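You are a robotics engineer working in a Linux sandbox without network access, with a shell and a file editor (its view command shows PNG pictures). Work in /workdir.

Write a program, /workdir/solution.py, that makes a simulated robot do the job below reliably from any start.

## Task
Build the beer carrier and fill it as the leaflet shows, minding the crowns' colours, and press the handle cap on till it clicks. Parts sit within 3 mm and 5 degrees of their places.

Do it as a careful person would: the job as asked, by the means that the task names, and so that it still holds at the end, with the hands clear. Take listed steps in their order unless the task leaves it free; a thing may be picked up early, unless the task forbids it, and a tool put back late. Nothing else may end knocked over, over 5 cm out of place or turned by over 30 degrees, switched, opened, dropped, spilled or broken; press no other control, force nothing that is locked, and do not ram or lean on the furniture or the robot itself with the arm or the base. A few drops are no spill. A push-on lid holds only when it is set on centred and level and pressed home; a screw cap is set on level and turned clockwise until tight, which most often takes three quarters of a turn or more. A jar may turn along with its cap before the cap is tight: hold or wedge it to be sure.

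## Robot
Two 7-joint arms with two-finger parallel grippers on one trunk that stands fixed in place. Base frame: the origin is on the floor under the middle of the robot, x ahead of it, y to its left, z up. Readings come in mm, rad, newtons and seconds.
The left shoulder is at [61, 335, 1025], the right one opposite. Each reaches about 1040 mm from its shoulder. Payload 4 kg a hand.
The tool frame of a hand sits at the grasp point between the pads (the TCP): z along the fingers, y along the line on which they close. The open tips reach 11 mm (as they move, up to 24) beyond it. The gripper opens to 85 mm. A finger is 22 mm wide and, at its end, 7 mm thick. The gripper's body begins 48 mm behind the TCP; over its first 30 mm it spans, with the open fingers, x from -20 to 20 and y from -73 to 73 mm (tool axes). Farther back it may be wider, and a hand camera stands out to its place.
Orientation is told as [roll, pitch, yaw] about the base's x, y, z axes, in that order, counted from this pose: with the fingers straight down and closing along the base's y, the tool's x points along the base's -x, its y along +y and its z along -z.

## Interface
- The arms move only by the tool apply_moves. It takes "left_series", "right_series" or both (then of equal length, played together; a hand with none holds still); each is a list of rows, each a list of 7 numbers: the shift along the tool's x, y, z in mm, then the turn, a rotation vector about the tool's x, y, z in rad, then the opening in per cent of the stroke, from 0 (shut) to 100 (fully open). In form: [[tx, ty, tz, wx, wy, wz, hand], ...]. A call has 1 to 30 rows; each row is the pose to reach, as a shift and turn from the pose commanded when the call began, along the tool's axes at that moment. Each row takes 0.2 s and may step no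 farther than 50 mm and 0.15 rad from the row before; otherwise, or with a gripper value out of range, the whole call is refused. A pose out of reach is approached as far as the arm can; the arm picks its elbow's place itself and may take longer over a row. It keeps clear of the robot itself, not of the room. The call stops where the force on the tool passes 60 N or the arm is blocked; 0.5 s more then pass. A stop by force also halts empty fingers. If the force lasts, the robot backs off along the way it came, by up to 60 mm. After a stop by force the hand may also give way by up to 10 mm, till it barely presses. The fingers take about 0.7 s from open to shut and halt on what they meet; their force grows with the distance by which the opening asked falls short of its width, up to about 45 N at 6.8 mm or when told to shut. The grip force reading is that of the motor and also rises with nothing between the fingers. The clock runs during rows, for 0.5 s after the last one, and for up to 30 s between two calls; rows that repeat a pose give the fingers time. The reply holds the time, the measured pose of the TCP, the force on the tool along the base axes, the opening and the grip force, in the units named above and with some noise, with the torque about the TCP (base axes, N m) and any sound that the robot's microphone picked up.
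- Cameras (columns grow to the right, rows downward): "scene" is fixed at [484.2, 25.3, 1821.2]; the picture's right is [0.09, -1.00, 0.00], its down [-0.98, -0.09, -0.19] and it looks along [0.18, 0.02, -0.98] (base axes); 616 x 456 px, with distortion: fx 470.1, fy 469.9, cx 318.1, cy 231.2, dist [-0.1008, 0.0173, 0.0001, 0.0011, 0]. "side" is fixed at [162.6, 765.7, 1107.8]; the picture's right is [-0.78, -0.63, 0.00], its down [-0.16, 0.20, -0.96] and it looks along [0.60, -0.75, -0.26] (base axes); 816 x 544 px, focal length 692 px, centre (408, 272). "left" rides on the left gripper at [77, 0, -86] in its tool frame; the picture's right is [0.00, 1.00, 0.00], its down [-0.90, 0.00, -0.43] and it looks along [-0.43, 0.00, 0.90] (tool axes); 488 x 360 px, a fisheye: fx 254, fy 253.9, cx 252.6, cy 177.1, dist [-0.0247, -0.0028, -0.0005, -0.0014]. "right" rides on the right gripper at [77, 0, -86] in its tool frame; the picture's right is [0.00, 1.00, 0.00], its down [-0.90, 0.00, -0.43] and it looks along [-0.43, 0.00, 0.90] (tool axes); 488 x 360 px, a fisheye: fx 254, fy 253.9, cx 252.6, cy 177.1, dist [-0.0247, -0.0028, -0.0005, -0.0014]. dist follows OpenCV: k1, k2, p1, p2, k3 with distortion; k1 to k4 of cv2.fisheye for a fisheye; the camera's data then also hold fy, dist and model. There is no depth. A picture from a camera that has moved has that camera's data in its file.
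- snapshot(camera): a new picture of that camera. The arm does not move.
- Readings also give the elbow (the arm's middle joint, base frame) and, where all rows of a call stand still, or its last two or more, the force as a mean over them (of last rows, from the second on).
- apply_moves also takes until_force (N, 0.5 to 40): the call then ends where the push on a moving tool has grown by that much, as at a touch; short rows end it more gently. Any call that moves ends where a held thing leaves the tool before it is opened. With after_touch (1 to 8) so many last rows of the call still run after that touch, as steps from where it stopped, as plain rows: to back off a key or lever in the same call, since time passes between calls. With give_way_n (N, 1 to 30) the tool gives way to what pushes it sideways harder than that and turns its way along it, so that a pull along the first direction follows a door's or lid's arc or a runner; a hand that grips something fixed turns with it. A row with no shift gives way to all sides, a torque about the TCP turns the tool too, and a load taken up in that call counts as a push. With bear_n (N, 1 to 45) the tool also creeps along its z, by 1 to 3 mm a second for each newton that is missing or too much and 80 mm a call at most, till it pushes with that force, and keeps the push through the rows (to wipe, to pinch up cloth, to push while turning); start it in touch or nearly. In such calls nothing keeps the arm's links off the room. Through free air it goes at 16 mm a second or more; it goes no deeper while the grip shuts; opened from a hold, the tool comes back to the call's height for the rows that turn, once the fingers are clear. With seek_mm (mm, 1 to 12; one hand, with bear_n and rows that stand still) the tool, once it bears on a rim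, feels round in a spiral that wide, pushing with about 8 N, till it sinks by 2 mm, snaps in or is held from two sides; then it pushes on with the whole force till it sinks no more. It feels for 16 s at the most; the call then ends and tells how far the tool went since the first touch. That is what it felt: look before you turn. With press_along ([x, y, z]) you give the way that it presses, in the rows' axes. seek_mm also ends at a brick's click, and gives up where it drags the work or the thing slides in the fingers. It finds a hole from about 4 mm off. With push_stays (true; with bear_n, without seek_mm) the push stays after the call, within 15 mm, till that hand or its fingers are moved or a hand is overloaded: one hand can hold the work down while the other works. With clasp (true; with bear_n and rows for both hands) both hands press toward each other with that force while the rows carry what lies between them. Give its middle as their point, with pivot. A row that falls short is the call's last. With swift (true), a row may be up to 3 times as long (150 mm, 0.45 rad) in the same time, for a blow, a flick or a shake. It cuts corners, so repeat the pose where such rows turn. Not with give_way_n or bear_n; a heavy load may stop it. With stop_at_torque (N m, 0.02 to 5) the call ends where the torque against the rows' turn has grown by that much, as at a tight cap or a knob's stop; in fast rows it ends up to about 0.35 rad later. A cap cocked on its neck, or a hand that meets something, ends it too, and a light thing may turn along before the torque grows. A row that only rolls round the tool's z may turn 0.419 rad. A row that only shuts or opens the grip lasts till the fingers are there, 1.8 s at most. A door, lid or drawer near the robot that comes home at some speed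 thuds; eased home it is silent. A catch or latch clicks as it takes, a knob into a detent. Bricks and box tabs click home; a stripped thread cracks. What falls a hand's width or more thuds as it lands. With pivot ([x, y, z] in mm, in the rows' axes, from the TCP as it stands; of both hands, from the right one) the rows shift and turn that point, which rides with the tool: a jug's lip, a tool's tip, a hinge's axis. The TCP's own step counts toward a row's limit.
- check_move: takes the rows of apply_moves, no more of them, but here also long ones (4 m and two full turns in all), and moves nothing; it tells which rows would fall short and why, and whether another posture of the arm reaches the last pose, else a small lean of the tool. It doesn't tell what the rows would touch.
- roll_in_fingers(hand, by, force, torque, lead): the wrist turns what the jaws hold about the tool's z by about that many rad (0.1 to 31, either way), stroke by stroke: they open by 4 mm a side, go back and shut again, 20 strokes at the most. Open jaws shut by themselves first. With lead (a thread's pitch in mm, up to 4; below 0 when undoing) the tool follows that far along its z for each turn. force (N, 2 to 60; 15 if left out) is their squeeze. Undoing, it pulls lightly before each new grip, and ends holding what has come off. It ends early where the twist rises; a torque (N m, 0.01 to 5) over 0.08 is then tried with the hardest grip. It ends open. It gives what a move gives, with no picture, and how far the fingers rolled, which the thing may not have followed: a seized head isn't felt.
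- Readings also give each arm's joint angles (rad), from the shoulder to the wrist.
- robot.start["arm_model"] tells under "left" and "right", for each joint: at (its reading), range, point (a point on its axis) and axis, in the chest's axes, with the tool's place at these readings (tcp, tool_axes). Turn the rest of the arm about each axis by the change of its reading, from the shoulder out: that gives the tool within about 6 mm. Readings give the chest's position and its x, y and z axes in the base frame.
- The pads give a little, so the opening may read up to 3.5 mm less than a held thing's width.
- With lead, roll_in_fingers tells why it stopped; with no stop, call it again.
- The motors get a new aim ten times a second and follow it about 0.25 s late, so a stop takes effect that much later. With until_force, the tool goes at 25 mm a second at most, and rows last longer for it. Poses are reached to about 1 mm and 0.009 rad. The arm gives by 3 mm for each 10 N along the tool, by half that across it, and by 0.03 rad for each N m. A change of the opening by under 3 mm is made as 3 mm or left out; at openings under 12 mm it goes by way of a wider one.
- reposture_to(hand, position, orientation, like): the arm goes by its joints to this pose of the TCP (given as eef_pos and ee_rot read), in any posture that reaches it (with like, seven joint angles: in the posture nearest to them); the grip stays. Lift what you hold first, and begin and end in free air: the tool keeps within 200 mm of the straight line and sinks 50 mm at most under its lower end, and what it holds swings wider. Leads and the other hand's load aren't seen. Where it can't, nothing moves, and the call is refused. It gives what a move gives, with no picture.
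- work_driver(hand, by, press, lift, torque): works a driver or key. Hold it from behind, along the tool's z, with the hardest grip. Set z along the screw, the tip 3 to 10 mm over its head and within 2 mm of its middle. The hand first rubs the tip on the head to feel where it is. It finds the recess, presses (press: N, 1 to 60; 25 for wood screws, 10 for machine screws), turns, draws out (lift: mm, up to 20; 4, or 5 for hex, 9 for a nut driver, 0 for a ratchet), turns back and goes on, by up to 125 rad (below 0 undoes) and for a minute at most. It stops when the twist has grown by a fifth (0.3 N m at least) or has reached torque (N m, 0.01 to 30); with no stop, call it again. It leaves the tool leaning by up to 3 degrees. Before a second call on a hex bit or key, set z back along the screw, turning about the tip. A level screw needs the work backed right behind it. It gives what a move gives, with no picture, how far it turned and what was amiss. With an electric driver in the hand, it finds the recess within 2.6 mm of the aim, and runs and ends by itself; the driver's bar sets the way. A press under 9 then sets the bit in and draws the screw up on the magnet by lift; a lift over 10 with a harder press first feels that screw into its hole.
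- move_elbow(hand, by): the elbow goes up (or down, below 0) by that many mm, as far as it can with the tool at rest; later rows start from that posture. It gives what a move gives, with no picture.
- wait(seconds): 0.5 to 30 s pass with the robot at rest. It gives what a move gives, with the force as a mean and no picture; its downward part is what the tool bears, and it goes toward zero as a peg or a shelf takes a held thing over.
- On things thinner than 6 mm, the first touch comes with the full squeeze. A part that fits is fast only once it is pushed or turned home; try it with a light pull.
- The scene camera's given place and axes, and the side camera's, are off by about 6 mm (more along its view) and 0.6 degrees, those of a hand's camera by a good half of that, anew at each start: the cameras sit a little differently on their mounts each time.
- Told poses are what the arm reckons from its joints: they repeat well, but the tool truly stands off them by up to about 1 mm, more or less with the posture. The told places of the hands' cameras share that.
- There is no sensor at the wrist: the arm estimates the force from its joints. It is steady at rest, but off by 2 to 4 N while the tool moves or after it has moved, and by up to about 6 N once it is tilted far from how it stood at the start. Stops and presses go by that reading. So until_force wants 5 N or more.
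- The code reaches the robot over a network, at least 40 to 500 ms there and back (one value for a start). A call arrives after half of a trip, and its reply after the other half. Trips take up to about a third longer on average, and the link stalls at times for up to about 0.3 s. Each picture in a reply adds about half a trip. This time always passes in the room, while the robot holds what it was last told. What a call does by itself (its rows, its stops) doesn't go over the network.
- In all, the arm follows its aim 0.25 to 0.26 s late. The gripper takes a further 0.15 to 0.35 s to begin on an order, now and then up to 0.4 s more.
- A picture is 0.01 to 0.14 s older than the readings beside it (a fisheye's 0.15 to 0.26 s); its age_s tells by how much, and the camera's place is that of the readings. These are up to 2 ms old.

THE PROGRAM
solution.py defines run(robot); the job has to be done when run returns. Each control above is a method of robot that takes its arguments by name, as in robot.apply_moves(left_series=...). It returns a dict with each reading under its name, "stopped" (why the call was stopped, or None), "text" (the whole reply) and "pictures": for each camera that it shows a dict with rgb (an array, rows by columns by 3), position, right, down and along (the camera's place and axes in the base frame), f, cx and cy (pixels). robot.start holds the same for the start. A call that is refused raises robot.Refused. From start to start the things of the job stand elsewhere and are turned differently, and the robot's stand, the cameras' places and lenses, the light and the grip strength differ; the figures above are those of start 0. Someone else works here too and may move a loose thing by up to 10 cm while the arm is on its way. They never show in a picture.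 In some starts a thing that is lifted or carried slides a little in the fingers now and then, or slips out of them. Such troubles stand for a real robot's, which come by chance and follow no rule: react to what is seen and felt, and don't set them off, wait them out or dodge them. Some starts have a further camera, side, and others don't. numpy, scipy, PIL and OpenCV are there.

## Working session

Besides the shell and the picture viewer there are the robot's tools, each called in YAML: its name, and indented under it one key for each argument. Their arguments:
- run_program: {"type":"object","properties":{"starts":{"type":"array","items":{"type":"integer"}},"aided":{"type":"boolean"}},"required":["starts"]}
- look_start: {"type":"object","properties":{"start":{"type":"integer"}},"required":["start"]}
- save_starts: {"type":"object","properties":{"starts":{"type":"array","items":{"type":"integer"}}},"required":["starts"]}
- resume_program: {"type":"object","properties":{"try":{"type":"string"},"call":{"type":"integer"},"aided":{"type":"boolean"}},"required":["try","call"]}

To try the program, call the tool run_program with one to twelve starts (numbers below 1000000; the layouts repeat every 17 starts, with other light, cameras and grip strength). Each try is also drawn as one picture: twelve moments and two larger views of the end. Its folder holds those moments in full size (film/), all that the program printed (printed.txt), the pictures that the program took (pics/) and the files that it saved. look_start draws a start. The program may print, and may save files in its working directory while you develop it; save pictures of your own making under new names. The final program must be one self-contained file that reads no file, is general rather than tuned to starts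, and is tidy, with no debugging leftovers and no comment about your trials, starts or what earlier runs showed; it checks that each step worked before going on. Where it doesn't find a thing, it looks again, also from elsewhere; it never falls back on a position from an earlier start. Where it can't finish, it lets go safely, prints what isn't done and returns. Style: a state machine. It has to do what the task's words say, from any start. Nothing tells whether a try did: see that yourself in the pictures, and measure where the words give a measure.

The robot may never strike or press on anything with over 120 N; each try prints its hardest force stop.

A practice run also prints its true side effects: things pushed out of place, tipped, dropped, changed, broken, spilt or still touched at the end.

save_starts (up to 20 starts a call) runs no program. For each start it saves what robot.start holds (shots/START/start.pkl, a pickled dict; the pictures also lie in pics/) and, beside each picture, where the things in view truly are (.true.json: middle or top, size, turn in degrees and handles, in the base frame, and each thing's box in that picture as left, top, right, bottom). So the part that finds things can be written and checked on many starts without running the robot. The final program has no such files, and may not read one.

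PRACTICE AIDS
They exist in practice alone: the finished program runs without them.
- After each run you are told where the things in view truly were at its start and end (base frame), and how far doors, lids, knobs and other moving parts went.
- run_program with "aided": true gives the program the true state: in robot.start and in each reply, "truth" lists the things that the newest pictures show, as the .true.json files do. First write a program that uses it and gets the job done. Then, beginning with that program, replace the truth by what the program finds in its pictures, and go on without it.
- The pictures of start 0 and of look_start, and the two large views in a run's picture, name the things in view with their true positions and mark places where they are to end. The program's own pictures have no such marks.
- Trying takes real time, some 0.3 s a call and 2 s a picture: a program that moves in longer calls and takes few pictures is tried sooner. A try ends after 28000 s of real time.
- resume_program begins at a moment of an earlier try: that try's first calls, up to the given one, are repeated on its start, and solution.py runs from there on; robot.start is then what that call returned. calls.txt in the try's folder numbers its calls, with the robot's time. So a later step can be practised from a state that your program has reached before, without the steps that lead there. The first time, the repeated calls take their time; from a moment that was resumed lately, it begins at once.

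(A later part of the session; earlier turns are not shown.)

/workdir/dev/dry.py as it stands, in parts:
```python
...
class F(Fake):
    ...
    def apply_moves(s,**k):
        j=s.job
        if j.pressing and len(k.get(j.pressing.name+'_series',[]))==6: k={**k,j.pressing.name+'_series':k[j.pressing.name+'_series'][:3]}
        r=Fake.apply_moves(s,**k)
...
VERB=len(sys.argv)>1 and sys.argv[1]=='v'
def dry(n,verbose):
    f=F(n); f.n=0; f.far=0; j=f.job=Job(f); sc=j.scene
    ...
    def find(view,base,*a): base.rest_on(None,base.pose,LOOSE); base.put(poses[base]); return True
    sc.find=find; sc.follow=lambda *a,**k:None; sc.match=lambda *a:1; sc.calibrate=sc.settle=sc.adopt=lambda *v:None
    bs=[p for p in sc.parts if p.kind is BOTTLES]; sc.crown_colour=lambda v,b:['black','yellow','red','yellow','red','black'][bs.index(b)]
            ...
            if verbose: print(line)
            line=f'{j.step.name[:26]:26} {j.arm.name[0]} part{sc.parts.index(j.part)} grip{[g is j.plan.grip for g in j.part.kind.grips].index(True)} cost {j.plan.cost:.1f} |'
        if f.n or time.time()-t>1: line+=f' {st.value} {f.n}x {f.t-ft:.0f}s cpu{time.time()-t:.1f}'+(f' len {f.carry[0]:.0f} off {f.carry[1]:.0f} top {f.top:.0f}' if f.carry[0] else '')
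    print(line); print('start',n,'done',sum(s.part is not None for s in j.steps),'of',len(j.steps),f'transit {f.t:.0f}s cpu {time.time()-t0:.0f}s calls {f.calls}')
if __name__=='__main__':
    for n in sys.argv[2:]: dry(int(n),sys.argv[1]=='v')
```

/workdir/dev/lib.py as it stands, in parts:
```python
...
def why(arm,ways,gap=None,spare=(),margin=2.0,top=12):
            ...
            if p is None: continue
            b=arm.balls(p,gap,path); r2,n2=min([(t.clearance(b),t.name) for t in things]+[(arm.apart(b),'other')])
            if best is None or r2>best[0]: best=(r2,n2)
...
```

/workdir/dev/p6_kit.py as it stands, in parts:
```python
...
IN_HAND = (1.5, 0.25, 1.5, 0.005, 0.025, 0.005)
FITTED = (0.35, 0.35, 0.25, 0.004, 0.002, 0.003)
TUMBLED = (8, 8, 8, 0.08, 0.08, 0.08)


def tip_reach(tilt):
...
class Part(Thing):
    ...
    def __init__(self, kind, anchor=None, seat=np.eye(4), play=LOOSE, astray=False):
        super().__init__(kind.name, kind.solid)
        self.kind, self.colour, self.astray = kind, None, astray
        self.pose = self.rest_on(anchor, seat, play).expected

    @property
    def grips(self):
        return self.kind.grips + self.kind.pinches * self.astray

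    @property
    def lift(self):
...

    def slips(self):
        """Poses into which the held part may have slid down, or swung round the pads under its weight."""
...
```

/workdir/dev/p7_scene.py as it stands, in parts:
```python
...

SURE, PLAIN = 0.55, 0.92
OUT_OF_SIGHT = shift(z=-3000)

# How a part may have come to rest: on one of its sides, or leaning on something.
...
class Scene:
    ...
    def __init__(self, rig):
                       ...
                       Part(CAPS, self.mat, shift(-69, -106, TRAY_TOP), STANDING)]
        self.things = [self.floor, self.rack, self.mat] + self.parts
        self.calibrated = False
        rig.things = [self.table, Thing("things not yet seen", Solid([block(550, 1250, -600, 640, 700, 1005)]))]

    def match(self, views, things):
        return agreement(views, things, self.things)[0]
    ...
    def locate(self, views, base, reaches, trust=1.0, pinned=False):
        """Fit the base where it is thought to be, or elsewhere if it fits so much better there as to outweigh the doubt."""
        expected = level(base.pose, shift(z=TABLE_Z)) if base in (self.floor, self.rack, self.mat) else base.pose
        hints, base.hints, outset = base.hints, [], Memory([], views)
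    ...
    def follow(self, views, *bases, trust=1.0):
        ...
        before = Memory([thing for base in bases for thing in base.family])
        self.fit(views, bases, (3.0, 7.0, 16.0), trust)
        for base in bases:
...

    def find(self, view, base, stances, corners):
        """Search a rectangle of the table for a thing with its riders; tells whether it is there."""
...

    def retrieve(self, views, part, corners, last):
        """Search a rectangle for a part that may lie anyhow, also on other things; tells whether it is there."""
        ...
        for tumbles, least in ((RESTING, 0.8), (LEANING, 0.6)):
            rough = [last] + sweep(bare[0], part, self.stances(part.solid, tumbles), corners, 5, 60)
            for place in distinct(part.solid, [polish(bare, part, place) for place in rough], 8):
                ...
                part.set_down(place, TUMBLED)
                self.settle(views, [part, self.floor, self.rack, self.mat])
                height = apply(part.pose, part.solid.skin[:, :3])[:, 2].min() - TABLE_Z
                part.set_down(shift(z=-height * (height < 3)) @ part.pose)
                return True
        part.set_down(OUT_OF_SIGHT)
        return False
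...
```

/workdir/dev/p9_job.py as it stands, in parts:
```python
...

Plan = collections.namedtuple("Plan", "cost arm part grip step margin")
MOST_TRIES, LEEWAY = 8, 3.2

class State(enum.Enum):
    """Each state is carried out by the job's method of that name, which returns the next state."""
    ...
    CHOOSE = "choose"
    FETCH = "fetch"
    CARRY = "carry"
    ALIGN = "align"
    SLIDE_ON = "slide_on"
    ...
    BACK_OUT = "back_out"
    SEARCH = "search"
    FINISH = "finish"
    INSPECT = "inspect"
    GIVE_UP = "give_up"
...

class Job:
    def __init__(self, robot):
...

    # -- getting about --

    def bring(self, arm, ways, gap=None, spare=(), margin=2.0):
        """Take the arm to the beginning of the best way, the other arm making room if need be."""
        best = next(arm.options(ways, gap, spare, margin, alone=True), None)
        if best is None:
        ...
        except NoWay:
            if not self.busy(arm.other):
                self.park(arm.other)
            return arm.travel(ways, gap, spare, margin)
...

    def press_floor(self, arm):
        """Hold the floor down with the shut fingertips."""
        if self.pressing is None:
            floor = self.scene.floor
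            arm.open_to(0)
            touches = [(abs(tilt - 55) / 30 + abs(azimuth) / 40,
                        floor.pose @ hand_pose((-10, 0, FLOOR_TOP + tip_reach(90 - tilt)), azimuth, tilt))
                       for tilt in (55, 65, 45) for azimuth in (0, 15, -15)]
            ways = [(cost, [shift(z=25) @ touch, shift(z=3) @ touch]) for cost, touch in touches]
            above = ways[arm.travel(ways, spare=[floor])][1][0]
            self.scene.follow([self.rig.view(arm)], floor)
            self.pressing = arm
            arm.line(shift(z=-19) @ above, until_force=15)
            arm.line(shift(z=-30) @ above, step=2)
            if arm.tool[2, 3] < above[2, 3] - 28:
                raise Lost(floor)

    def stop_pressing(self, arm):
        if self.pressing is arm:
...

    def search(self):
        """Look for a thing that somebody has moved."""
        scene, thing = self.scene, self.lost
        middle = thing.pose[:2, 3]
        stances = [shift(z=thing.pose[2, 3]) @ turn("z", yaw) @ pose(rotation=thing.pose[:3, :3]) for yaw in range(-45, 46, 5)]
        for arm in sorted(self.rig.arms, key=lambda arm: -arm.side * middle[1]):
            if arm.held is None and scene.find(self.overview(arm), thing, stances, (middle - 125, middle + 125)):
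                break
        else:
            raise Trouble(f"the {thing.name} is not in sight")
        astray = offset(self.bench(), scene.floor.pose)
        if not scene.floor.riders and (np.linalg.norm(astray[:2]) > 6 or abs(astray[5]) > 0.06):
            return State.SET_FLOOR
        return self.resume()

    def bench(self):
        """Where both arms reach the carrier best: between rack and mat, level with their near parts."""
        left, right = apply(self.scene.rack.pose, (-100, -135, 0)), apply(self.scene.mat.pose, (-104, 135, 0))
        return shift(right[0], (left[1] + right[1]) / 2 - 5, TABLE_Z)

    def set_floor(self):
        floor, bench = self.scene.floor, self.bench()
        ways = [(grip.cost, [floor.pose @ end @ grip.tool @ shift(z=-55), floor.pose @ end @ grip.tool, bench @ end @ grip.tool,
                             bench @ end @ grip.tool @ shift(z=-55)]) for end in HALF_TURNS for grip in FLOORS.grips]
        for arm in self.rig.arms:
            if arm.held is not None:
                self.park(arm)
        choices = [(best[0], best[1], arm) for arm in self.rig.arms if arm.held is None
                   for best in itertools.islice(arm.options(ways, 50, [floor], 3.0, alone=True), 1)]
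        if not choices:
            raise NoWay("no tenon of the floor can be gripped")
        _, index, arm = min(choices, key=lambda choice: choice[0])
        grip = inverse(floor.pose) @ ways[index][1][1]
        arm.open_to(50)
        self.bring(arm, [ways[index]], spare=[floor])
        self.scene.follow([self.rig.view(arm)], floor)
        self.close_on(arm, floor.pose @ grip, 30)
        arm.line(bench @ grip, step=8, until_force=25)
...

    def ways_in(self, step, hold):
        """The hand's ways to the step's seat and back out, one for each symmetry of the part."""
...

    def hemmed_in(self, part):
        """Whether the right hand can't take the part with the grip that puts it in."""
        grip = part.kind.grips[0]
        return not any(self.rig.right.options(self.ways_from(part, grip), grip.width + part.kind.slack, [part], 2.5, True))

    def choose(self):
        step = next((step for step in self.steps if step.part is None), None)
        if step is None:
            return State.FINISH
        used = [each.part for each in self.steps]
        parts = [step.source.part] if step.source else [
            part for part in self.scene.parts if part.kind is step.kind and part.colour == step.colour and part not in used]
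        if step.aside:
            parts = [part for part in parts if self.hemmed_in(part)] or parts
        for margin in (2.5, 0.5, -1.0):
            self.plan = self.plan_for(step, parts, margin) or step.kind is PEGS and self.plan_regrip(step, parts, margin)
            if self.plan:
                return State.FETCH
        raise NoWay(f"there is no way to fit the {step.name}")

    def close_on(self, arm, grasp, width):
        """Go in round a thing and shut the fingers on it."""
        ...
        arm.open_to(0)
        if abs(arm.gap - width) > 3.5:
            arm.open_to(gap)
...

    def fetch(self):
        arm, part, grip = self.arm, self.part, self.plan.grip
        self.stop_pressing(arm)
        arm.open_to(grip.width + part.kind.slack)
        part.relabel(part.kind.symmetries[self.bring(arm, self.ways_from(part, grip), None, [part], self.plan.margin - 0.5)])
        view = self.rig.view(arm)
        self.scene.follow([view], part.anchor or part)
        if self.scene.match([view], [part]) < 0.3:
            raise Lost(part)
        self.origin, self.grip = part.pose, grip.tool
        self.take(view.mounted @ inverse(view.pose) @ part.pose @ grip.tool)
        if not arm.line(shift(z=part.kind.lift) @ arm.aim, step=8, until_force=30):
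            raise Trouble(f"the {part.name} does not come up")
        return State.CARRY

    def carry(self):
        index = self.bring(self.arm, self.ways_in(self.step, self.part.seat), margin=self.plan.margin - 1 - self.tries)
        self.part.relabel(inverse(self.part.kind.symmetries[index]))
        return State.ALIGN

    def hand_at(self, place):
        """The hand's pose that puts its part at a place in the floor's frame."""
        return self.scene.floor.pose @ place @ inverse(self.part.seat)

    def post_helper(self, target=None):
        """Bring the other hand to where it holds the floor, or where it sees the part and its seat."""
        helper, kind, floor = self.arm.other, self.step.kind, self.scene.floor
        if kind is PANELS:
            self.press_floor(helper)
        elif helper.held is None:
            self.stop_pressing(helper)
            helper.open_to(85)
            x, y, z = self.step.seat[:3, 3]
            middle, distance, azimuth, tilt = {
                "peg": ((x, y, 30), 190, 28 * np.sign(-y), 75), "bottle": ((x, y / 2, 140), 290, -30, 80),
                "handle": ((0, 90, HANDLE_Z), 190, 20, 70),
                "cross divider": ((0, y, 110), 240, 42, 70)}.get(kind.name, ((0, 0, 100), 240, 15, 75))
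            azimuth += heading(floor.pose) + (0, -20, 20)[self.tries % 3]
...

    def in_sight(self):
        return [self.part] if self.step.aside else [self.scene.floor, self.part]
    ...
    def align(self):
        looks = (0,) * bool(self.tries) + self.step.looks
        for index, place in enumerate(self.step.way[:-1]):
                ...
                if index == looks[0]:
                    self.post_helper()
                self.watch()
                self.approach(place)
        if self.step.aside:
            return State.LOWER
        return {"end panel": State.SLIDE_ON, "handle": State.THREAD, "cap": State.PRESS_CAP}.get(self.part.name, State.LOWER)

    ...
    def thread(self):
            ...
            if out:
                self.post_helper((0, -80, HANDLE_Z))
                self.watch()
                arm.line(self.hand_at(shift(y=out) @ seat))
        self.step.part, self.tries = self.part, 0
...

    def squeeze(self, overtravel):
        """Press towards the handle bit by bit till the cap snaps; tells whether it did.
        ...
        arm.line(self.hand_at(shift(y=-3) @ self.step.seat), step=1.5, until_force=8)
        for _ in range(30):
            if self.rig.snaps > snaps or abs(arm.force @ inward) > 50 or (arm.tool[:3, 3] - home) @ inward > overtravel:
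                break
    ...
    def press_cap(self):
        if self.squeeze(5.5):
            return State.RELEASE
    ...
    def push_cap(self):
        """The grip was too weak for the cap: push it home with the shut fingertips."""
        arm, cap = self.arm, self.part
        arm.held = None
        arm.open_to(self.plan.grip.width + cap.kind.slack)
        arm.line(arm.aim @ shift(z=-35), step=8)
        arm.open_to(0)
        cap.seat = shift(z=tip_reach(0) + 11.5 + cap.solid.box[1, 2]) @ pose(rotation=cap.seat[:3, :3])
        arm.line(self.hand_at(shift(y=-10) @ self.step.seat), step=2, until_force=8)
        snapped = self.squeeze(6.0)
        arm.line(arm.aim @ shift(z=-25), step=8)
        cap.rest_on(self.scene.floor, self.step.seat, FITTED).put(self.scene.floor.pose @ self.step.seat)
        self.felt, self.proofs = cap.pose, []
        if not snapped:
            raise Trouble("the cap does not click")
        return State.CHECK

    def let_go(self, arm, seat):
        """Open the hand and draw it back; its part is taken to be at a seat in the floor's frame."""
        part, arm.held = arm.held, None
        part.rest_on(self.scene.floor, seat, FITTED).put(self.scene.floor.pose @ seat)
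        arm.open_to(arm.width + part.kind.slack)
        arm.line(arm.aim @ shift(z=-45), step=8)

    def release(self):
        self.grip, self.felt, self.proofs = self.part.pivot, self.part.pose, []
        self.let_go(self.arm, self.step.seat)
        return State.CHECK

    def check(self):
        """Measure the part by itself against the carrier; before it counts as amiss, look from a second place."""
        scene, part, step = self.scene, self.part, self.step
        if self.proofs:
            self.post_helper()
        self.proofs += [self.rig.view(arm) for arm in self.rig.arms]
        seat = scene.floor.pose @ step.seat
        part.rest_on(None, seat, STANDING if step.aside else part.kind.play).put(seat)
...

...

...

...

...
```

```bash
cd /workdir/dev; python - <<'E'
from ed import *
P='p9_job.py'
between(P,'Plan = collections','class State','''MOST_TRIES, MOST_STATES, LEEWAY = 8, 500, 3.2


''')
sub(P,'''    FETCH = "fetch"
''','''    FETCH = "fetch"
    MEASURE = "measure"
''')
sub(P,'''    SEARCH = "search"
''','''    SEARCH = "search"
    RETRIEVE = "retrieve"
''')
between(P,'class Job:','    # -- getting about --','''INSERTING = (State.ALIGN, State.SLIDE_ON, State.LOWER, State.THREAD)
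CLOSING_UP = (State.PRESS_CAP, State.PUSH_CAP, State.FINISH, State.INSPECT)


class Job:
    def __init__(self, robot):
        self.rig = Rig(robot)
        self.scene = Scene(self.rig)
        self.steps = leaflet_steps()
        self.state, self.tries = State.SURVEY, 0
        self.crowns_read = False
        self.plan = None
        self.pressing = None  # the arm that holds the floor down
        self.lost = None  # the floor, rack or mat that is being searched for
        self.origin = self.grip = None  # where the part in hand was taken from, and how
        self.felt = self.proofs = None  # where the part was let go, and the views of it so far

    def run(self):
        for _ in range(MOST_STATES):
            self.advance()
            if self.state is State.END:
                return
        self.give_up()

    def advance(self):
        try:
            self.state = getattr(self, self.state.value)()
        except (Trouble, self.rig.robot.Refused, np.linalg.LinAlgError) as trouble:
            self.state = self.note(trouble, self.remedy(trouble))

    def note(self, remark, following):
        print(f"{self.state.value}: {remark}")
        self.tries += 1
        return following if self.tries < MOST_TRIES else State.GIVE_UP

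    def remedy(self, trouble):
        """The state that deals with a trouble."""
        thing = trouble.thing if isinstance(trouble, Lost) else None
        if isinstance(trouble, Slipped) and thing is self.part and self.state in INSERTING + (State.PRESS_CAP,):
            return State.RELEASE
        if self.state in CLOSING_UP:
            return State.GIVE_UP
        if thing in self.scene.bases:
            self.lost = thing
            return State.SEARCH
        if thing and thing not in (arm.held for arm in self.rig.arms):
            thing.write_off()
            self.proofs, self.tries = None, 0
        elif self.state in INSERTING:
            return State.BACK_OUT
        elif self.state in (State.SURVEY, State.SET_FLOOR, State.SEARCH, State.MEASURE):
            return self.state
        return self.resume()

    def resume(self):
        """The state with which the job goes on."""
        if not self.scene.calibrated:
            return State.CALIBRATE
        if not self.crowns_read:
            return State.READ_CROWNS
        if self.scene.missing:
            return State.RETRIEVE
        return State.CHOOSE if self.proofs is None else State.CHECK

''')
sub(P,'next(arm.options(ways, gap, spare, margin, alone=True), None)','next(arm.options(ways, gap, spare, margin), None)')
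sub(P,'''            if not self.busy(arm.other):
                self.park''','''            if not self.busy(arm.other) and arm.other.held not in spare:
                self.park''')
between(P,'    def press_floor(','    def stop_pressing','''    def press_floor(self, arm):
        """Hold the floor down with the shut fingertips."""
        floor, toward = self.scene.floor, 15 * np.sign(self.step.seat[1, 3])
        self.stop_pressing(arm)
        arm.open_to(0)
        touches = [(abs(tilt - 55) / 30 + abs(azimuth - toward) / 60,
                    floor.pose @ hand_pose((-10, 0, FLOOR_TOP + tip_reach(90 - tilt)), azimuth, tilt))
                   for tilt in (55, 65, 45) for azimuth in (0, 15, -15, 35, -35)]
        ways = [(cost, [shift(z=25) @ touch, shift(z=3) @ touch]) for cost, touch in touches]
        above = ways[arm.travel(ways, spare=[floor])][1][0]
        self.pressing = arm
        arm.line(shift(z=-19) @ above, until_force=15)
        arm.line(shift(z=-33) @ above, step=2)
        if arm.tool[2, 3] < above[2, 3] - 29:
            raise Lost(floor)

''')
between(P,'    def search(self):','    def bench(self)','''    def search(self):
        """Look for the floor, the rack or the mat, which somebody has moved."""
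        scene, base = self.scene, self.lost
        middle = base.pose[:2, 3]
        stances = [upright((0, 0, TABLE_Z), heading(base.pose) + yaw) for yaw in range(-45, 46, 5)]
        if not any(scene.find(self.overview(arm), base, stances, (middle - 125, middle + 125)) for arm in self.free_arms(middle[1])):
            raise Trouble(f"the {base.name} is not in sight")
        self.proofs = self.proofs and []
        astray = offset(self.bench(), scene.floor.pose)
        if not scene.floor.riders and (np.linalg.norm(astray[:2]) > 6 or abs(astray[5]) > 0.06):
            return State.SET_FLOOR
        return self.resume()

    def retrieve(self):
        """Look from three sides for a part that is missing: where it was last, and at later tries to the sides of that."""
        scene, part = self.scene, self.scene.missing[0]
        y = np.clip(apply(part.last_seen, part.solid.centre)[1] + (0, 0, 0, 280, -280, 0, 540, -540)[self.tries], -400, 460)
        arm, views = self.free_arms(y)[0], []
        if not self.busy(arm.other):
            self.park(arm.other)
        arm.open_to(85)
        for azimuth, tilt in ((0, 15), (55, 50), (-55, 50)):
            with contextlib.suppress(NoWay):
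                views.append(self.look(arm, (695, y, TABLE_Z + 30), 330, azimuth + 20 * (self.tries % 3 - 1), tilt))
        for base in scene.bases:
            with contextlib.suppress(Lost):
                scene.follow(views, base)
        if len(views) < 2 or not scene.retrieve(views, part, ((TABLE_FRONT, y - 190), (885, y + 190))):
            raise Trouble(f"the {part.name} is not in sight")
        self.tries = 0
        return self.resume()

    def free_arms(self, y):
        """The arms that hold nothing, the one nearer to a place first."""
        return sorted((arm for arm in self.rig.arms if arm.held is None), key=lambda arm: -arm.side * (y - 20))

''')
between(P,'        choices = [(best[0]','        if not choices','''        choices = [(cost, index, arm) for arm in self.free_arms(0) for cost, index, _ in first(arm.options(ways, 50, [floor], 3.0))]
''')
between(P,'    def ways_in(self','    def close_on(','''    def hemmed_in(self, part):
        """Whether the right hand can't take the part with the grip that puts it in."""
        grip = part.kind.grips[0]
        return not any(self.rig.right.options(part.ways(grip, part.lift), grip.width + part.kind.slack, [part], 2.5))

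    def choose(self):
        step = next((step for step in self.steps if step.part is None), None)
        if step is None:
            return State.FINISH
        used, held = [each.part for each in self.steps], [arm.held for arm in self.rig.arms]
        parts = [step.source.part] if step.source else [
            part for part in self.scene.parts if part.kind is step.kind and part.colour == step.colour and part not in used]
        parts = [part for part in parts if part in held] or [part for part in parts if part.astray] or parts
        if step.aside:
            parts = [part for part in parts if self.hemmed_in(part)] or parts
        self.plan = Planner.best(self.scene, step, parts)
        return State.CARRY if self.arm.held is self.part else State.FETCH

''')
sub(P,'if abs(arm.gap - width) > 3.5:','if abs(arm.gap - width) > 3.5 + width / 30:')
between(P,'    def fetch(self):','    def hand_at(','''    def fetch(self):
        """Take the part from where it lies, or from the other hand."""
        arm, part, grip = self.arm, self.part, self.plan.grip
        handed = arm.other.held is part
        self.stop_pressing(arm)
        arm.open_to(grip.width + part.kind.slack)
        ways = part.ways(grip, 0 if handed else part.lift)
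        part.relabel(part.kind.symmetries[self.bring(arm, ways, None, [part], self.plan.margin - 0.5)])
        if handed:
            part.rest_on(part.anchor, part.seat, HELD_OUT, part.pivot)
        view = self.rig.view(arm)
        self.scene.confirm(view, part)
        self.origin, self.grip = part.pose, grip.tool
        try:
            self.take(view.mounted @ inverse(view.pose) @ part.pose @ grip.tool)
        except Trouble as trouble:
            raise Lost(part, "can't be gripped") if self.tries else trouble
        if handed:
            self.open_up(arm.other, part)
            part.astray = False
        elif not arm.line(shift(z=part.lift) @ arm.aim, step=8, until_force=30):
            raise Trouble(f"the {part.name} does not come up")
        return State.MEASURE if part.astray else State.CARRY

    def measure(self):
        """See how a part that lay astray has come to sit in the hand, before planning on."""
        self.post_helper(self.close_up())
        self.watch(self.part)
        return State.CHOOSE

    def carry(self):
        ways = self.step.ways(self.scene.floor, self.part.seat)
        index = self.bring(self.arm, ways, margin=self.plan.margin - 1 - min(self.tries, 2))
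        self.part.relabel(inverse(self.step.symmetries[index]))
        return State.CHOOSE if isinstance(self.step, Offer) else State.ALIGN

''')
between(P,'    def post_helper(','    def in_sight(','''    def close_up(self):
        """A vantage on the part alone."""
        return apply(inverse(self.scene.floor.pose), self.part.centre), 170 + np.linalg.norm(self.part.solid.half), 45, 60

    def post_helper(self, vantage=None):
        """Bring the other hand, if it is free, to where it sees the part and its seat; to another side at each try."""
        helper, floor = self.arm.other, self.scene.floor
        if helper.held is None:
            self.stop_pressing(helper)
            helper.open_to(85)
            point, distance, azimuth, tilt = vantage or self.step.vantage or self.close_up()
            azimuth = azimuth * self.arm.side + heading(floor.pose) + (0, -20, 20)[self.tries % 3]
            with contextlib.suppress(NoWay):
                helper.travel(self.viewpoints(apply(floor.pose, point), distance, azimuth, tilt), margin=15)

    def views(self):
        return [self.rig.view(arm) for arm in (self.arm, self.arm.other)]

    def watch(self, *bases):
        """Bring the held part, and what else is given, up to date from both hands' pictures."""
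        self.part.hints = self.part.slips()
        self.scene.follow(self.views(), *bases, trust=0.5 if self.tries or self.part.astray else 1.0)

''')
sub(P,'looks = (0,) * bool(self.tries) + self.step.looks','looks = (0,) * bool(self.tries or self.part.astray) + self.step.looks')
sub(P,'''                    self.post_helper()
                self.watch()
''','''                    self.post_helper()
                elif self.step.kind is PANELS:
                    with contextlib.suppress(NoWay):
                        self.press_floor(self.arm.other)
                self.watch(*self.in_sight())
''')
sub(P,'''                self.post_helper((0, -80, HANDLE_Z))
                self.watch()
''','''                self.post_helper(((0, -80, HANDLE_Z), *self.step.vantage[1:]))
                self.watch(*self.in_sight())
''')
between(P,'    def squeeze(','        for _ in range(30):','''    def squeeze(self, home, overtravel):
        """Press towards the handle bit by bit, up to a little beyond the hand's home, till the cap snaps; tells whether it did.

        The hand on the knob makes up for its own give, and so keeps the handle still."""
        arm, backer, snaps = self.arm, self.arm.other, self.rig.snaps
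        inward, held_at = self.scene.floor.pose[:3, 1], backer.tool[:3, 3]
        arm.line(shift(*-3 * inward) @ home, step=1.5, until_force=8)
''')
sub(P,'(arm.tool[:3, 3] - home) @ inward','(arm.tool - home)[:3, 3] @ inward')
sub(P,'self.squeeze(5.5)','self.squeeze(self.hand_at(self.step.seat), 5.5)')
between(P,'        arm, cap = self.arm, self.part\n        arm.held = None','    def back_out(','''        arm, cap = self.arm, self.part
        self.release()
        arm.open_to(0)
        ways = self.step.ways(self.scene.floor, inverse(hand_pose((0, 0, cap.solid.box[1, 2] + 11 + linkage(0)[0]), 0, 0)))
        *_, home, away = ways[self.bring(arm, ways, spare=[cap], margin=0)][1]
        snapped = self.squeeze(home, 6.0)
        arm.line(away, step=8)
        if not snapped:
            raise Trouble("the cap does not click")
        return State.CHECK

    def open_up(self, arm, part):
        arm.held = None
        arm.open_to(arm.width + part.kind.slack)
        arm.line(arm.aim @ shift(z=-45), step=8)

    def let_go(self, arm, part, seat):
        """Open the hand and draw it back; the part is taken to be at a seat in the floor's frame."""
        part.rest_on(self.scene.floor, seat, FITTED).put(self.scene.floor.pose @ seat)
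        self.open_up(arm, part)

    def release(self):
        self.grip, self.felt, self.proofs = self.part.pivot, self.part.pose, []
        self.let_go(self.arm, self.part, self.step.seat)
        return State.CHECK

    def check(self):
        """Measure the part by itself against the carrier; before it counts as amiss, look from a second place."""
        scene, part, step = self.scene, self.part, self.step
        if self.proofs:
            self.post_helper()
        self.proofs += self.views()
        seat = scene.floor.pose @ step.seat
        if step.aside:
            part.set_down(seat)
        else:
            part.rest_on(None, seat, part.kind.play).put(seat)
        part.hints = [self.felt]
        try:
            scene.follow(self.proofs, *self.in_sight())
        except Lost:
            part.rest_on(None if step.aside else scene.floor, step.seat, FITTED).put(self.felt)
            if len(self.proofs) > 4:
                raise
            return self.note(f"the {step.name} does not show in its place", State.CHECK)
        short = step.shortfall(inverse(scene.floor.pose) @ part.pose)
        if short > LEEWAY:
            following = State.REGRIP if len(self.proofs) > 2 else State.CHECK
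            return self.note(f"the {step.name} is {short:.1f} mm short of its seat", following)
        if step.aside:
            part.set_down(level(part.pose, seat))
        elif part.kind is HANDLES:
            return State.REGRIP
        else:
            part.rest_on(scene.floor, step.seat, STANDING if part.kind is BOTTLES else FITTED)
        part.astray = step.aside and seat[2, 2] < 0.5
        step.part, self.proofs, self.tries = part, None, 0
        return State.CHOOSE

    def regrip(self):
        """Take hold of the part again where it is, to put it in anew."""
        grasp, self.proofs = self.part.pose @ self.grip, []
        self.bring(self.arm, [(0, [grasp @ shift(z=-45), grasp])], spare=[self.part], margin=-3)
        self.take(grasp)
        self.proofs = None
        return State.BACK_OUT

''')
sub(P,'''step=5, until_force=25)
        return State.ALIGN''','''step=5, until_force=25)
        return State.CARRY''')
sub(P,'self.let_go(arm, step.seat)','self.let_go(arm, step.part, step.seat)')
between(P,'    def give_up(self):','def run(robot)','''    def give_up(self):
        """Set down what the hands hold, take them clear and tell what is not done."""
        for arm, action in itertools.product(self.rig.arms, (self.put_back, self.put_down, self.park)):
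            with contextlib.suppress(Trouble, self.rig.robot.Refused):
                action(arm)
        print("Not done:", ", ".join(step.name for step in self.steps if step.part is None and not step.aside) or "the last look")
        return State.END

    def put_back(self, arm):
        """Bring a held part back over the place that it was taken from."""
        if (part := arm.held) and not self.busy(arm):
            grasps = [self.origin @ symmetry @ inverse(part.seat) for symmetry in part.kind.symmetries]
            self.bring(arm, [(0, [shift(z=part.lift + 20) @ grasp, grasp]) for grasp in grasps], margin=-3)

    def put_down(self, arm):
        """Lower a held part till it rests on something, and let go of it."""
        if part := arm.held:
            if not self.busy(arm):
                arm.line(shift(z=TABLE_Z - part.centre[2]) @ arm.aim, step=4, until_force=8)
            self.let_go(arm, part, inverse(self.scene.floor.pose) @ part.pose)


''')
# kit
K='p6_kit.py'
sub(K,'''FITTED = (''','''HELD_OUT = (3.0, 3.0, 3.0, 0.01, 0.025, 0.01)
FITTED = (''')
sub(K,'self.kind, self.colour, self.astray = kind, None, astray','self.kind, self.colour, self.astray, self.last_seen = kind, None, astray, None')
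sub(K,'''    def slips(self):''','''    def write_off(self):
        """Count the part as missing."""
        self.last_seen, self.astray = self.pose, True
        self.set_down(OUT_OF_SIGHT)

    def slips(self):''')
sub(K,'''TUMBLED = (8, 8, 8, 0.08, 0.08, 0.08)
''','''TUMBLED = (8, 8, 8, 0.08, 0.08, 0.08)
OUT_OF_SIGHT = shift(z=-3000)
''')
S='p7_scene.py'
sub(S,'OUT_OF_SIGHT = shift(z=-3000)\n','')
sub(S,'''        self.things = [self.floor, self.rack, self.mat] + self.parts
''','''        self.bases = [self.floor, self.rack, self.mat]
        self.things = self.bases + self.parts
''')
sub(S,'if base in (self.floor, self.rack, self.mat) else','if base in self.bases else')
sub(S,'''    def match(self, views''','''    @property
    def missing(self):
        return [part for part in self.parts if part.last_seen is not None]

    def match(self, views''')
sub(S,'''    def find(self, view''','''    def confirm(self, view, part):
        """Bring a part up to date, along with its tray; that counts as lost only if the part does not show either."""
        bases = [part.anchor, part] if part.anchor in self.bases else [part]
        before = Memory(bases[0].family)
        self.fit([view], bases, REACHES)
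        if self.match([view], [part]) < SURE:
            lost = bases[0] if self.match([view], bases[0].family) < SURE else part
            before.restore()
            raise Lost(lost)

    def find(self, view''')
sub(S,'self.fit(views, bases, (3.0, 7.0, 16.0), trust)','self.fit(views, bases, REACHES, trust)')
sub(S,'SURE, PLAIN = 0.55, 0.92\n','SURE, PLAIN = 0.55, 0.92\nREACHES = (3.0, 7.0, 16.0)\n')
sub(S,'def retrieve(self, views, part, corners, last):','def retrieve(self, views, part, corners):')
sub(S,'rough = [last] +','rough = [part.last_seen] +')
sub(S,'[part, self.floor, self.rack, self.mat]','[part] + self.bases')
sub(S,'''                return True
        part.set_down''','''                part.last_seen = None
                return True
        part.set_down''')
# dev tools
sub('lib.py',"(arm.apart(b),'other')","(arm.apart(b,arm.other.posture),'other')")
sub('dry.py',"sc.find=find;","sc.find=find; sc.confirm=lambda *a:None;")
sub('dry.py',"""len(k.get(j.pressing.name+'_series',[]))==6""","""len(k.get(j.pressing.name+'_series',[]))==7""")
sub('dry.py',"""grip{[g is j.plan.grip for g in j.part.kind.grips].index(True)} cost {j.plan.cost:.1f} |'""","""grip{[g is j.plan.grip for g in j.part.grips].index(True)} cost {j.plan.cost:.1f} m{j.plan.margin} |'""")
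E
time python -c "
from lib import *
for k in (PANELS,RAILS,CROSS_DIVIDERS,LONG_DIVIDERS,PEGS,BOTTLES,HANDLES,CAPS): print(k.name,len(k.pinches))"; export OMP_NUM_THREADS=1; timeout 500 python dry.py v 0 2>&1 | cut -c1-200
```

```text
end panel 84
side rail 118
cross divider 118
long divider 118
peg 128
bottle 20
handle 20
cap 64
 survey 2x 20s cpu0.1 set_floor 1x 3s cpu0.3 calibrate 14x 60s cpu1.9 read_crowns 1x 3s cpu0.1
peg for the far left hole  l part8 grip5 cost 0.7 m2.5 | fetch 2x 6s cpu0.4 carry 2x 4s cpu0.2 len 486 off 0 top 893
peg for the near left hole r part10 grip5 cost 1.5 m2.5 | fetch 2x 6s cpu0.2 carry 3x 9s cpu0.4 len 483 off 0 top 935
align: the floor is not where it was
   NOWAY left now 30.0 0:OK 30 bottle | 1:OK 30 bottle | 2:OK 30 bottle | 3:OK 30 bottle | 4:OK 30 bottle | 5:OK 30 bottle | 6:OK 30 bottle | 7:OK 30 bottle | 8:OK 30 bottle | 9:OK 30 bottle | 10:OK 3
calibrate: the left arm finds no clear way
   NOWAY left now 30.0 0:OK 30 bottle | 1:OK 30 bottle | 2:OK 30 bottle | 3:OK 30 bottle | 4:OK 30 bottle | 5:OK 30 bottle | 6:OK 30 bottle | 7:OK 30 bottle | 8:OK 30 bottle | 9:OK 30 bottle | 10:OK 3
calibrate: the left arm finds no clear way
   NOWAY left now 30.0 0:OK 30 bottle | 1:OK 30 bottle | 2:OK 30 bottle | 3:OK 30 bottle | 4:OK 30 bottle | 5:OK 30 bottle | 6:OK 30 bottle | 7:OK 30 bottle | 8:OK 30 bottle | 9:OK 30 bottle | 10:OK 3
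calibrate: the left arm finds no clear way
   NOWAY left now 30.0 0:OK 30 bottle | 1:OK 30 bottle | 2:OK 30 bottle | 3:OK 30 bottle | 4:OK 30 bottle | 5:OK 30 bottle | 6:OK 30 bottle | 7:OK 30 bottle | 8:OK 30 bottle | 9:OK 30 bottle | 10:OK 3
calibrate: the left arm finds no clear way
   NOWAY left now 30.0 0:OK 30 bottle | 1:OK 30 bottle | 2:OK 30 bottle | 3:OK 30 bottle | 4:OK 30 bottle | 5:OK 30 bottle | 6:OK 30 bottle | 7:OK 30 bottle | 8:OK 30 bottle | 9:OK 30 bottle | 10:OK 3
calibrate: the left arm finds no clear way
   NOWAY left now 30.0 0:OK 30 bottle | 1:OK 30 bottle | 2:OK 30 bottle | 3:OK 30 bottle | 4:OK 30 bottle | 5:OK 30 bottle | 6:OK 30 bottle | 7:OK 30 bottle | 8:OK 30 bottle | 9:OK 30 bottle | 10:OK 3
calibrate: the left arm finds no clear way
   NOWAY left now 30.0 0:OK 30 bottle | 1:OK 30 bottle | 2:OK 30 bottle | 3:OK 30 bottle | 4:OK 30 bottle | 5:OK 30 bottle | 6:OK 30 bottle | 7:OK 30 bottle | 8:OK 30 bottle | 9:OK 30 bottle | 10:OK 3
calibrate: the left arm finds no clear way
FAKE: row not reached left [[-0.59  0.23 -0.16  2.47 -0.73  0.17  1.16]]
FAKE: row not reached left [[-0.62  0.25 -0.19  2.48 -0.76  0.15  1.18]]
FAKE: row not reached left [[-0.66  0.26 -0.23  2.48 -0.79  0.12  1.21]]
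FAKE: row not reached left [[-0.69  0.28 -0.28  2.49 -0.81  0.09  1.23]]
FAKE: row not reached left [[-0.69  0.28 -0.28  2.49 -0.81  0.09  1.23]]
FAKE: row not reached left [[-0.69  0.28 -0.28  2.49 -0.81  0.09  1.23]]
FAKE: row not reached left [[-0.64  0.25 -0.21  2.49 -0.78  0.14  1.21]]
FAKE: row not reached left [[-0.6   0.21 -0.15  2.48 -0.74  0.18  1.17]]
FAKE: row not reached left [[-0.56  0.18 -0.09  2.48 -0.69  0.22  1.13]]
FAKE: row not reached left [[-0.53  0.15 -0.05  2.47 -0.64  0.25  1.08]]
Not done: right end panel, left end panel, far right peg, near right peg, far left peg, near left peg, far side rail, near side rail, right cross divider, left cross divider, long divider, yellow bott
right end panel            l part1 grip1 cost 1.0 m2.5 | fetch 1x 4s cpu0.1 carry 5x 10s cpu1.1 len 648 off 0 top 1031 align 4x 17s cpu0.4 search 2x 8s cpu0.2 set_floor 3x 10s cpu0.4 len 710 off 193 t
start 0 done 2 of 21 transit 394s cpu 254s calls 139
real	0m0.736s
user	0m0.793s
sys	0m0.068s
```

```bash
cd /workdir/dev; python - <<'E'
from ed import *
sub('dry.py',"""len(k.get(j.pressing.name+'_series',[]))==7""","""len(k.get(j.pressing.name+'_series',[])) in(7,8)""")
sub('dry.py',"sc.calibrate=sc.settle=sc.adopt=lambda *v:None","sc.calibrate=sc.settle=lambda *v:None; sc.adopt=lambda v:setattr(sc,'calibrated',True)")
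E
export OMP_NUM_THREADS=1; timeout 500 python dry.py v 0 2>&1 | cut -c1-170
```

```text
 survey 2x 20s cpu0.1 set_floor 1x 3s cpu0.3 calibrate 14x 60s cpu2.1 read_crowns 1x 3s cpu0.1
peg for the far left hole  l part8 grip5 cost 0.7 m2.5 | fetch 2x 6s cpu0.4 carry 2x 4s cpu0.3 len 486 off 0 top 893
peg for the near left hole r part10 grip5 cost 1.5 m2.5 | fetch 2x 6s cpu0.2 carry 3x 9s cpu0.4 len 483 off 0 top 935
right end panel            l part1 grip1 cost 1.0 m2.5 | fetch 1x 4s cpu0.1 carry 5x 10s cpu1.1 len 648 off 0 top 1031 align 4x 17s cpu0.4
left end panel             l part0 grip1 cost 0.5 m2.5 | fetch 2x 5s cpu0.2 carry 3x 5s cpu0.6 len 431 off 0 top 1031 align 2x 5s cpu0.2
far right peg              r part9 grip0 cost 2.4 m2.5 | fetch 3x 9s cpu0.4 carry 2x 3s cpu0.3 len 274 off 0 top 880 align 2x 6s cpu0.2
Traceback (most recent call last):
  File "/workdir/dev/dry.py", line 52, in <module>
    for n in sys.argv[2:]: dry(int(n),sys.argv[1]=='v')
                           ~~~^^^^^^^^^^^^^^^^^^^^^^^^^
  File "/workdir/dev/dry.py", line 45, in dry
    st=j.state; t=time.time(); ft=f.t; f.n=0; f.far=0; f.carry=np.zeros(2); f.top=0; j.advance()
                                                                                     ~~~~~~~~~^^
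  File "/workdir/dev/p9_job.py", line 63, in advance
    self.state = getattr(self, self.state.value)()
                 ~~~~~~~~~~~~~~~~~~~~~~~~~~~~~~~^^
  File "/workdir/dev/p9_job.py", line 312, in choose
    self.plan = Planner.best(self.scene, step, parts)
                ~~~~~~~~~~~~^^^^^^^^^^^^^^^^^^^^^^^^^
  File "/workdir/dev/p8_plans.py", line 30, in best
    if plan := planner.straight(step.hands) or step.kind is PEGS and planner.by_the_table():
               ~~~~~~~~~~~~~~~~^^^^^^^^^^^^
  File "/workdir/dev/p8_plans.py", line 68, in straight
    return cheapest(self.plans(self.picks(hands), self.step))
                               ~~~~~~~~~~^^^^^^^
  File "/workdir/dev/p8_plans.py", line 53, in picks
    for pick in self.ways_to(arm, part, part.grips, [arm.other.posture] * (arm.other.held is part))]
                                        ^^^^^^^^^^
  File "/workdir/dev/p6_kit.py", line 91, in grips
    return self.kind.grips + self.kind.pinches * self.astray
                             ~~~~~~~~~~~~~~~~~~^~~~~~~~~~~~~
TypeError: can't multiply sequence by non-int of type 'numpy.bool'
```

```bash
cd /workdir/dev; python - <<'E'
from ed import *
sub('p6_kit.py',"self.kind.grips + self.kind.pinches * self.astray","self.kind.grips + (self.kind.pinches if self.astray else [])")
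sub('dry.py',"""        st=j.state; t=time.time(); ft""","""        if hook and hook(j): break
        st=j.state; t=time.time(); ft""")
sub('dry.py',"def dry(n,verbose):","def dry(n,verbose,hook=None):")
sub('dry.py',"""calls {f.calls}')
""","""calls {f.calls}')
    return j
""")
E
export OMP_NUM_THREADS=1; (timeout 550 python dry.py v 0 1 2 3 4 5 6 7 8 > /tmp/d1.txt 2>&1 &  timeout 550 python dry.py v 9 10 11 12 13 14 15 16 > /tmp/d2.txt 2>&1; wait); head -24 /tmp/d1.txt | cut -c1-150 | tail -19; cat /tmp/d1.txt /tmp/d2.txt | grep -v "m2.5 " | grep -v "^ survey" | cut -c1-150
```

```text
far right peg              r part9 grip0 cost 2.4 m2.5 | fetch 3x 9s cpu0.5 carry 2x 3s cpu0.3 len 274 off 0 top 880 align 2x 6s cpu0.2
near right peg             r part7 grip1 cost 2.0 m2.5 | fetch 3x 4s cpu0.3 carry 3x 9s cpu0.5 len 100 off 0 top 832 align 2x 7s cpu0.3
far left peg               l part8 grip0 cost 2.1 m2.5 | fetch 4x 10s cpu0.8 carry 2x 4s cpu0.3 len 203 off 0 top 882 align 4x 11s cpu8.1
near left peg              l part10 grip0 cost 1.8 m2.5 | fetch 5x 15s cpu1.5 carry 2x 4s cpu0.4 len 505 off 0 top 996 align 3x 12s cpu7.1
far side rail              l part2 grip1 cost 0.9 m2.5 | fetch 2x 5s cpu0.3 carry 2x 5s cpu0.5 len 405 off 0 top 905 align 1x 3s cpu0.5
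near side rail             l part3 grip1 cost 1.0 m2.5 | fetch 2x 6s cpu0.4 carry 5x 14s cpu2.6 len 661 off 0 top 1091 align 4x 12s cpu0.4
right cross divider        l part6 grip4 cost 1.4 m2.5 | fetch 4x 9s cpu1.4 carry 6x 15s cpu2.6 len 646 off 0 top 1094 align 2x 8s cpu0.2
left cross divider         l part5 grip4 cost 1.0 m2.5 | fetch 2x 5s cpu0.6 carry 3x 6s cpu1.5 len 572 off 0 top 1070 align 3x 5s cpu0.2
long divider               l part4 grip1 cost 0.8 m2.5 | fetch 3x 6s cpu0.5 carry 5x 12s cpu2.3 len 593 off 186 top 1081 align 4x 11s cpu0.4
yellow bottle of the far r r part12 grip2 cost 1.5 m2.5 | fetch 3x 9s cpu0.4 carry 4x 10s cpu2.3 len 628 off 165 top 1088 align 2x 9s cpu0.2
black bottle of the far ro r part11 grip1 cost 0.3 m2.5 | fetch 1x 2s cpu0.2 carry 2x 4s cpu1.3 len 529 off 116 top 1088 align 1x 1s cpu0.1
red bottle of the far row  r part13 grip1 cost 0.5 m2.5 | fetch 2x 4s cpu0.3 carry 2x 4s cpu0.8 len 489 off 63 top 1028 align 1x 1s cpu0.1
red bottle of the near row r part15 grip1 cost 0.8 m2.5 | fetch 2x 3s cpu0.2 carry 3x 6s cpu1.3 len 683 off 269 top 1108 align 1x 2s cpu0.1
black bottle of the near r r part16 grip1 cost 0.7 m2.5 | fetch 1x 3s cpu0.1 carry 3x 6s cpu1.5 len 613 off 157 top 1047 align 1x 1s cpu0.1
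yellow bottle of the near  r part14 grip2 cost 1.2 m2.5 | fetch 2x 3s cpu0.2 carry 3x 7s cpu2.8 len 552 off 116 top 1088 align 1x 1s cpu0.1
handle                     l part17 grip0 cost 3.1 m2.5 | fetch 5x 16s cpu0.7 carry 3x 7s cpu3.5 len 965 off 313 top 1054 align 2x 8s cpu0.2 thread 1x
handle cap                 r part18 grip0 cost 1.8 m2.5 | fetch 2x 6s cpu0.3 carry 2x 5s cpu0.3 len 328 off 0 top 962 inspect 5x 18s cpu0.4
start 0 done 21 of 21 transit 512s cpu 67s calls 385
 survey 2x 20s cpu0.1 set_floor 1x 4s cpu0.3 calibrate 14x 63s cpu2.2 read_crowns 1x 3s cpu0.1
start 0 done 21 of 21 transit 512s cpu 67s calls 385
handle                     l part17 grip0 cost 2.4 m0.5 | fetch 5x 15s cpu1.7 carry 4x 8s cpu3.9 len 862 off 21 top 1045 align 2x 8s cpu0.2 thread 1x 
start 1 done 21 of 21 transit 531s cpu 57s calls 386
handle                     l part17 grip0 cost 2.4 m0.5 | fetch 5x 15s cpu0.7 carry 4x 8s cpu4.7 len 856 off 11 top 1045 align 2x 8s cpu0.2 thread 1x 
start 2 done 21 of 21 transit 519s cpu 69s calls 390
start 3 done 21 of 21 transit 516s cpu 62s calls 384
   NOWAY right now 30.0 0:OK 16 other | 5:OK 30 bottle | 6:OK 30 bottle | 7:OK 30 bottle | 9:OK 15 other | 10:OK 30 bottle | 11:OK 30 bottle | 14:OK 3
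start 4 done 21 of 21 transit 524s cpu 62s calls 384
handle                     l part17 grip0 cost 2.5 m0.5 | fetch 5x 15s cpu0.8 carry 4x 8s cpu5.4 len 851 off 0 top 1045 align 2x 8s cpu0.2 thread 1x 2
start 5 done 21 of 21 transit 505s cpu 65s calls 384
handle                     l part17 grip0 cost 2.5 m0.5 | fetch 5x 15s cpu0.7 carry 4x 8s cpu4.8 len 854 off 0 top 1045 align 2x 8s cpu0.2 thread 1x 2
start 6 done 21 of 21 transit 511s cpu 62s calls 387
start 7 survey 4x 22s cpu0.3 set_floor 1x 4s cpu0.3 calibrate 15x 59s cpu2.1 read_crowns 1x 3s cpu0.1
handle                     l part17 grip0 cost 2.5 m0.5 | fetch 5x 15s cpu0.7 carry 4x 8s cpu4.5 len 849 off 0 top 1045 align 2x 8s cpu0.2 thread 1x 2
start 9 done 21 of 21 transit 527s cpu 55s calls 390
   NOWAY right now 30.0 0:OK 16 other | 6:OK 30 bottle | 7:OK 30 bottle | 9:OK 15 other | 10:OK 30 bottle | 11:OK 30 bottle | 14:OK 30 bottle | 15:OK 
start 10 done 21 of 21 transit 525s cpu 66s calls 385
handle                     l part17 grip0 cost 2.5 m0.5 | fetch 5x 15s cpu0.7 carry 4x 8s cpu4.9 len 849 off 0 top 1045 align 2x 8s cpu0.2 thread 1x 2
start 11 done 21 of 21 transit 512s cpu 62s calls 388
start 12 done 21 of 21 transit 541s cpu 54s calls 389
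handle                     l part17 grip0 cost 2.4 m0.5 | fetch 5x 15s cpu0.8 carry 4x 8s cpu4.8 len 846 off 0 top 1045 align 2x 8s cpu0.2 thread 1x 2
start 13 done 21 of 21 transit 509s cpu 58s calls 385
handle                     l part17 grip0 cost 2.5 m0.5 | fetch 5x 15s cpu0.7 carry 4x 8s cpu4.7 len 856 off 0 top 1045 align 2x 8s cpu0.2 thread 1x 2
start 14 done 21 of 21 transit 508s cpu 61s calls 387
handle                     l part17 grip0 cost 2.4 m0.5 | fetch 5x 14s cpu0.7 carry 4x 8s cpu2.7 len 838 off 0 top 1045 align 2x 8s cpu0.2 thread 1x 2
start 15 done 21 of 21 transit 527s cpu 67s calls 388
handle                     l part17 grip0 cost 2.5 m0.5 | fetch 5x 15s cpu0.7 carry 4x 8s cpu4.4 len 854 off 0 top 1045 align 2x 8s cpu0.2 thread 1x 2
start 16 done 21 of 21 transit 530s cpu 54s calls 388
```

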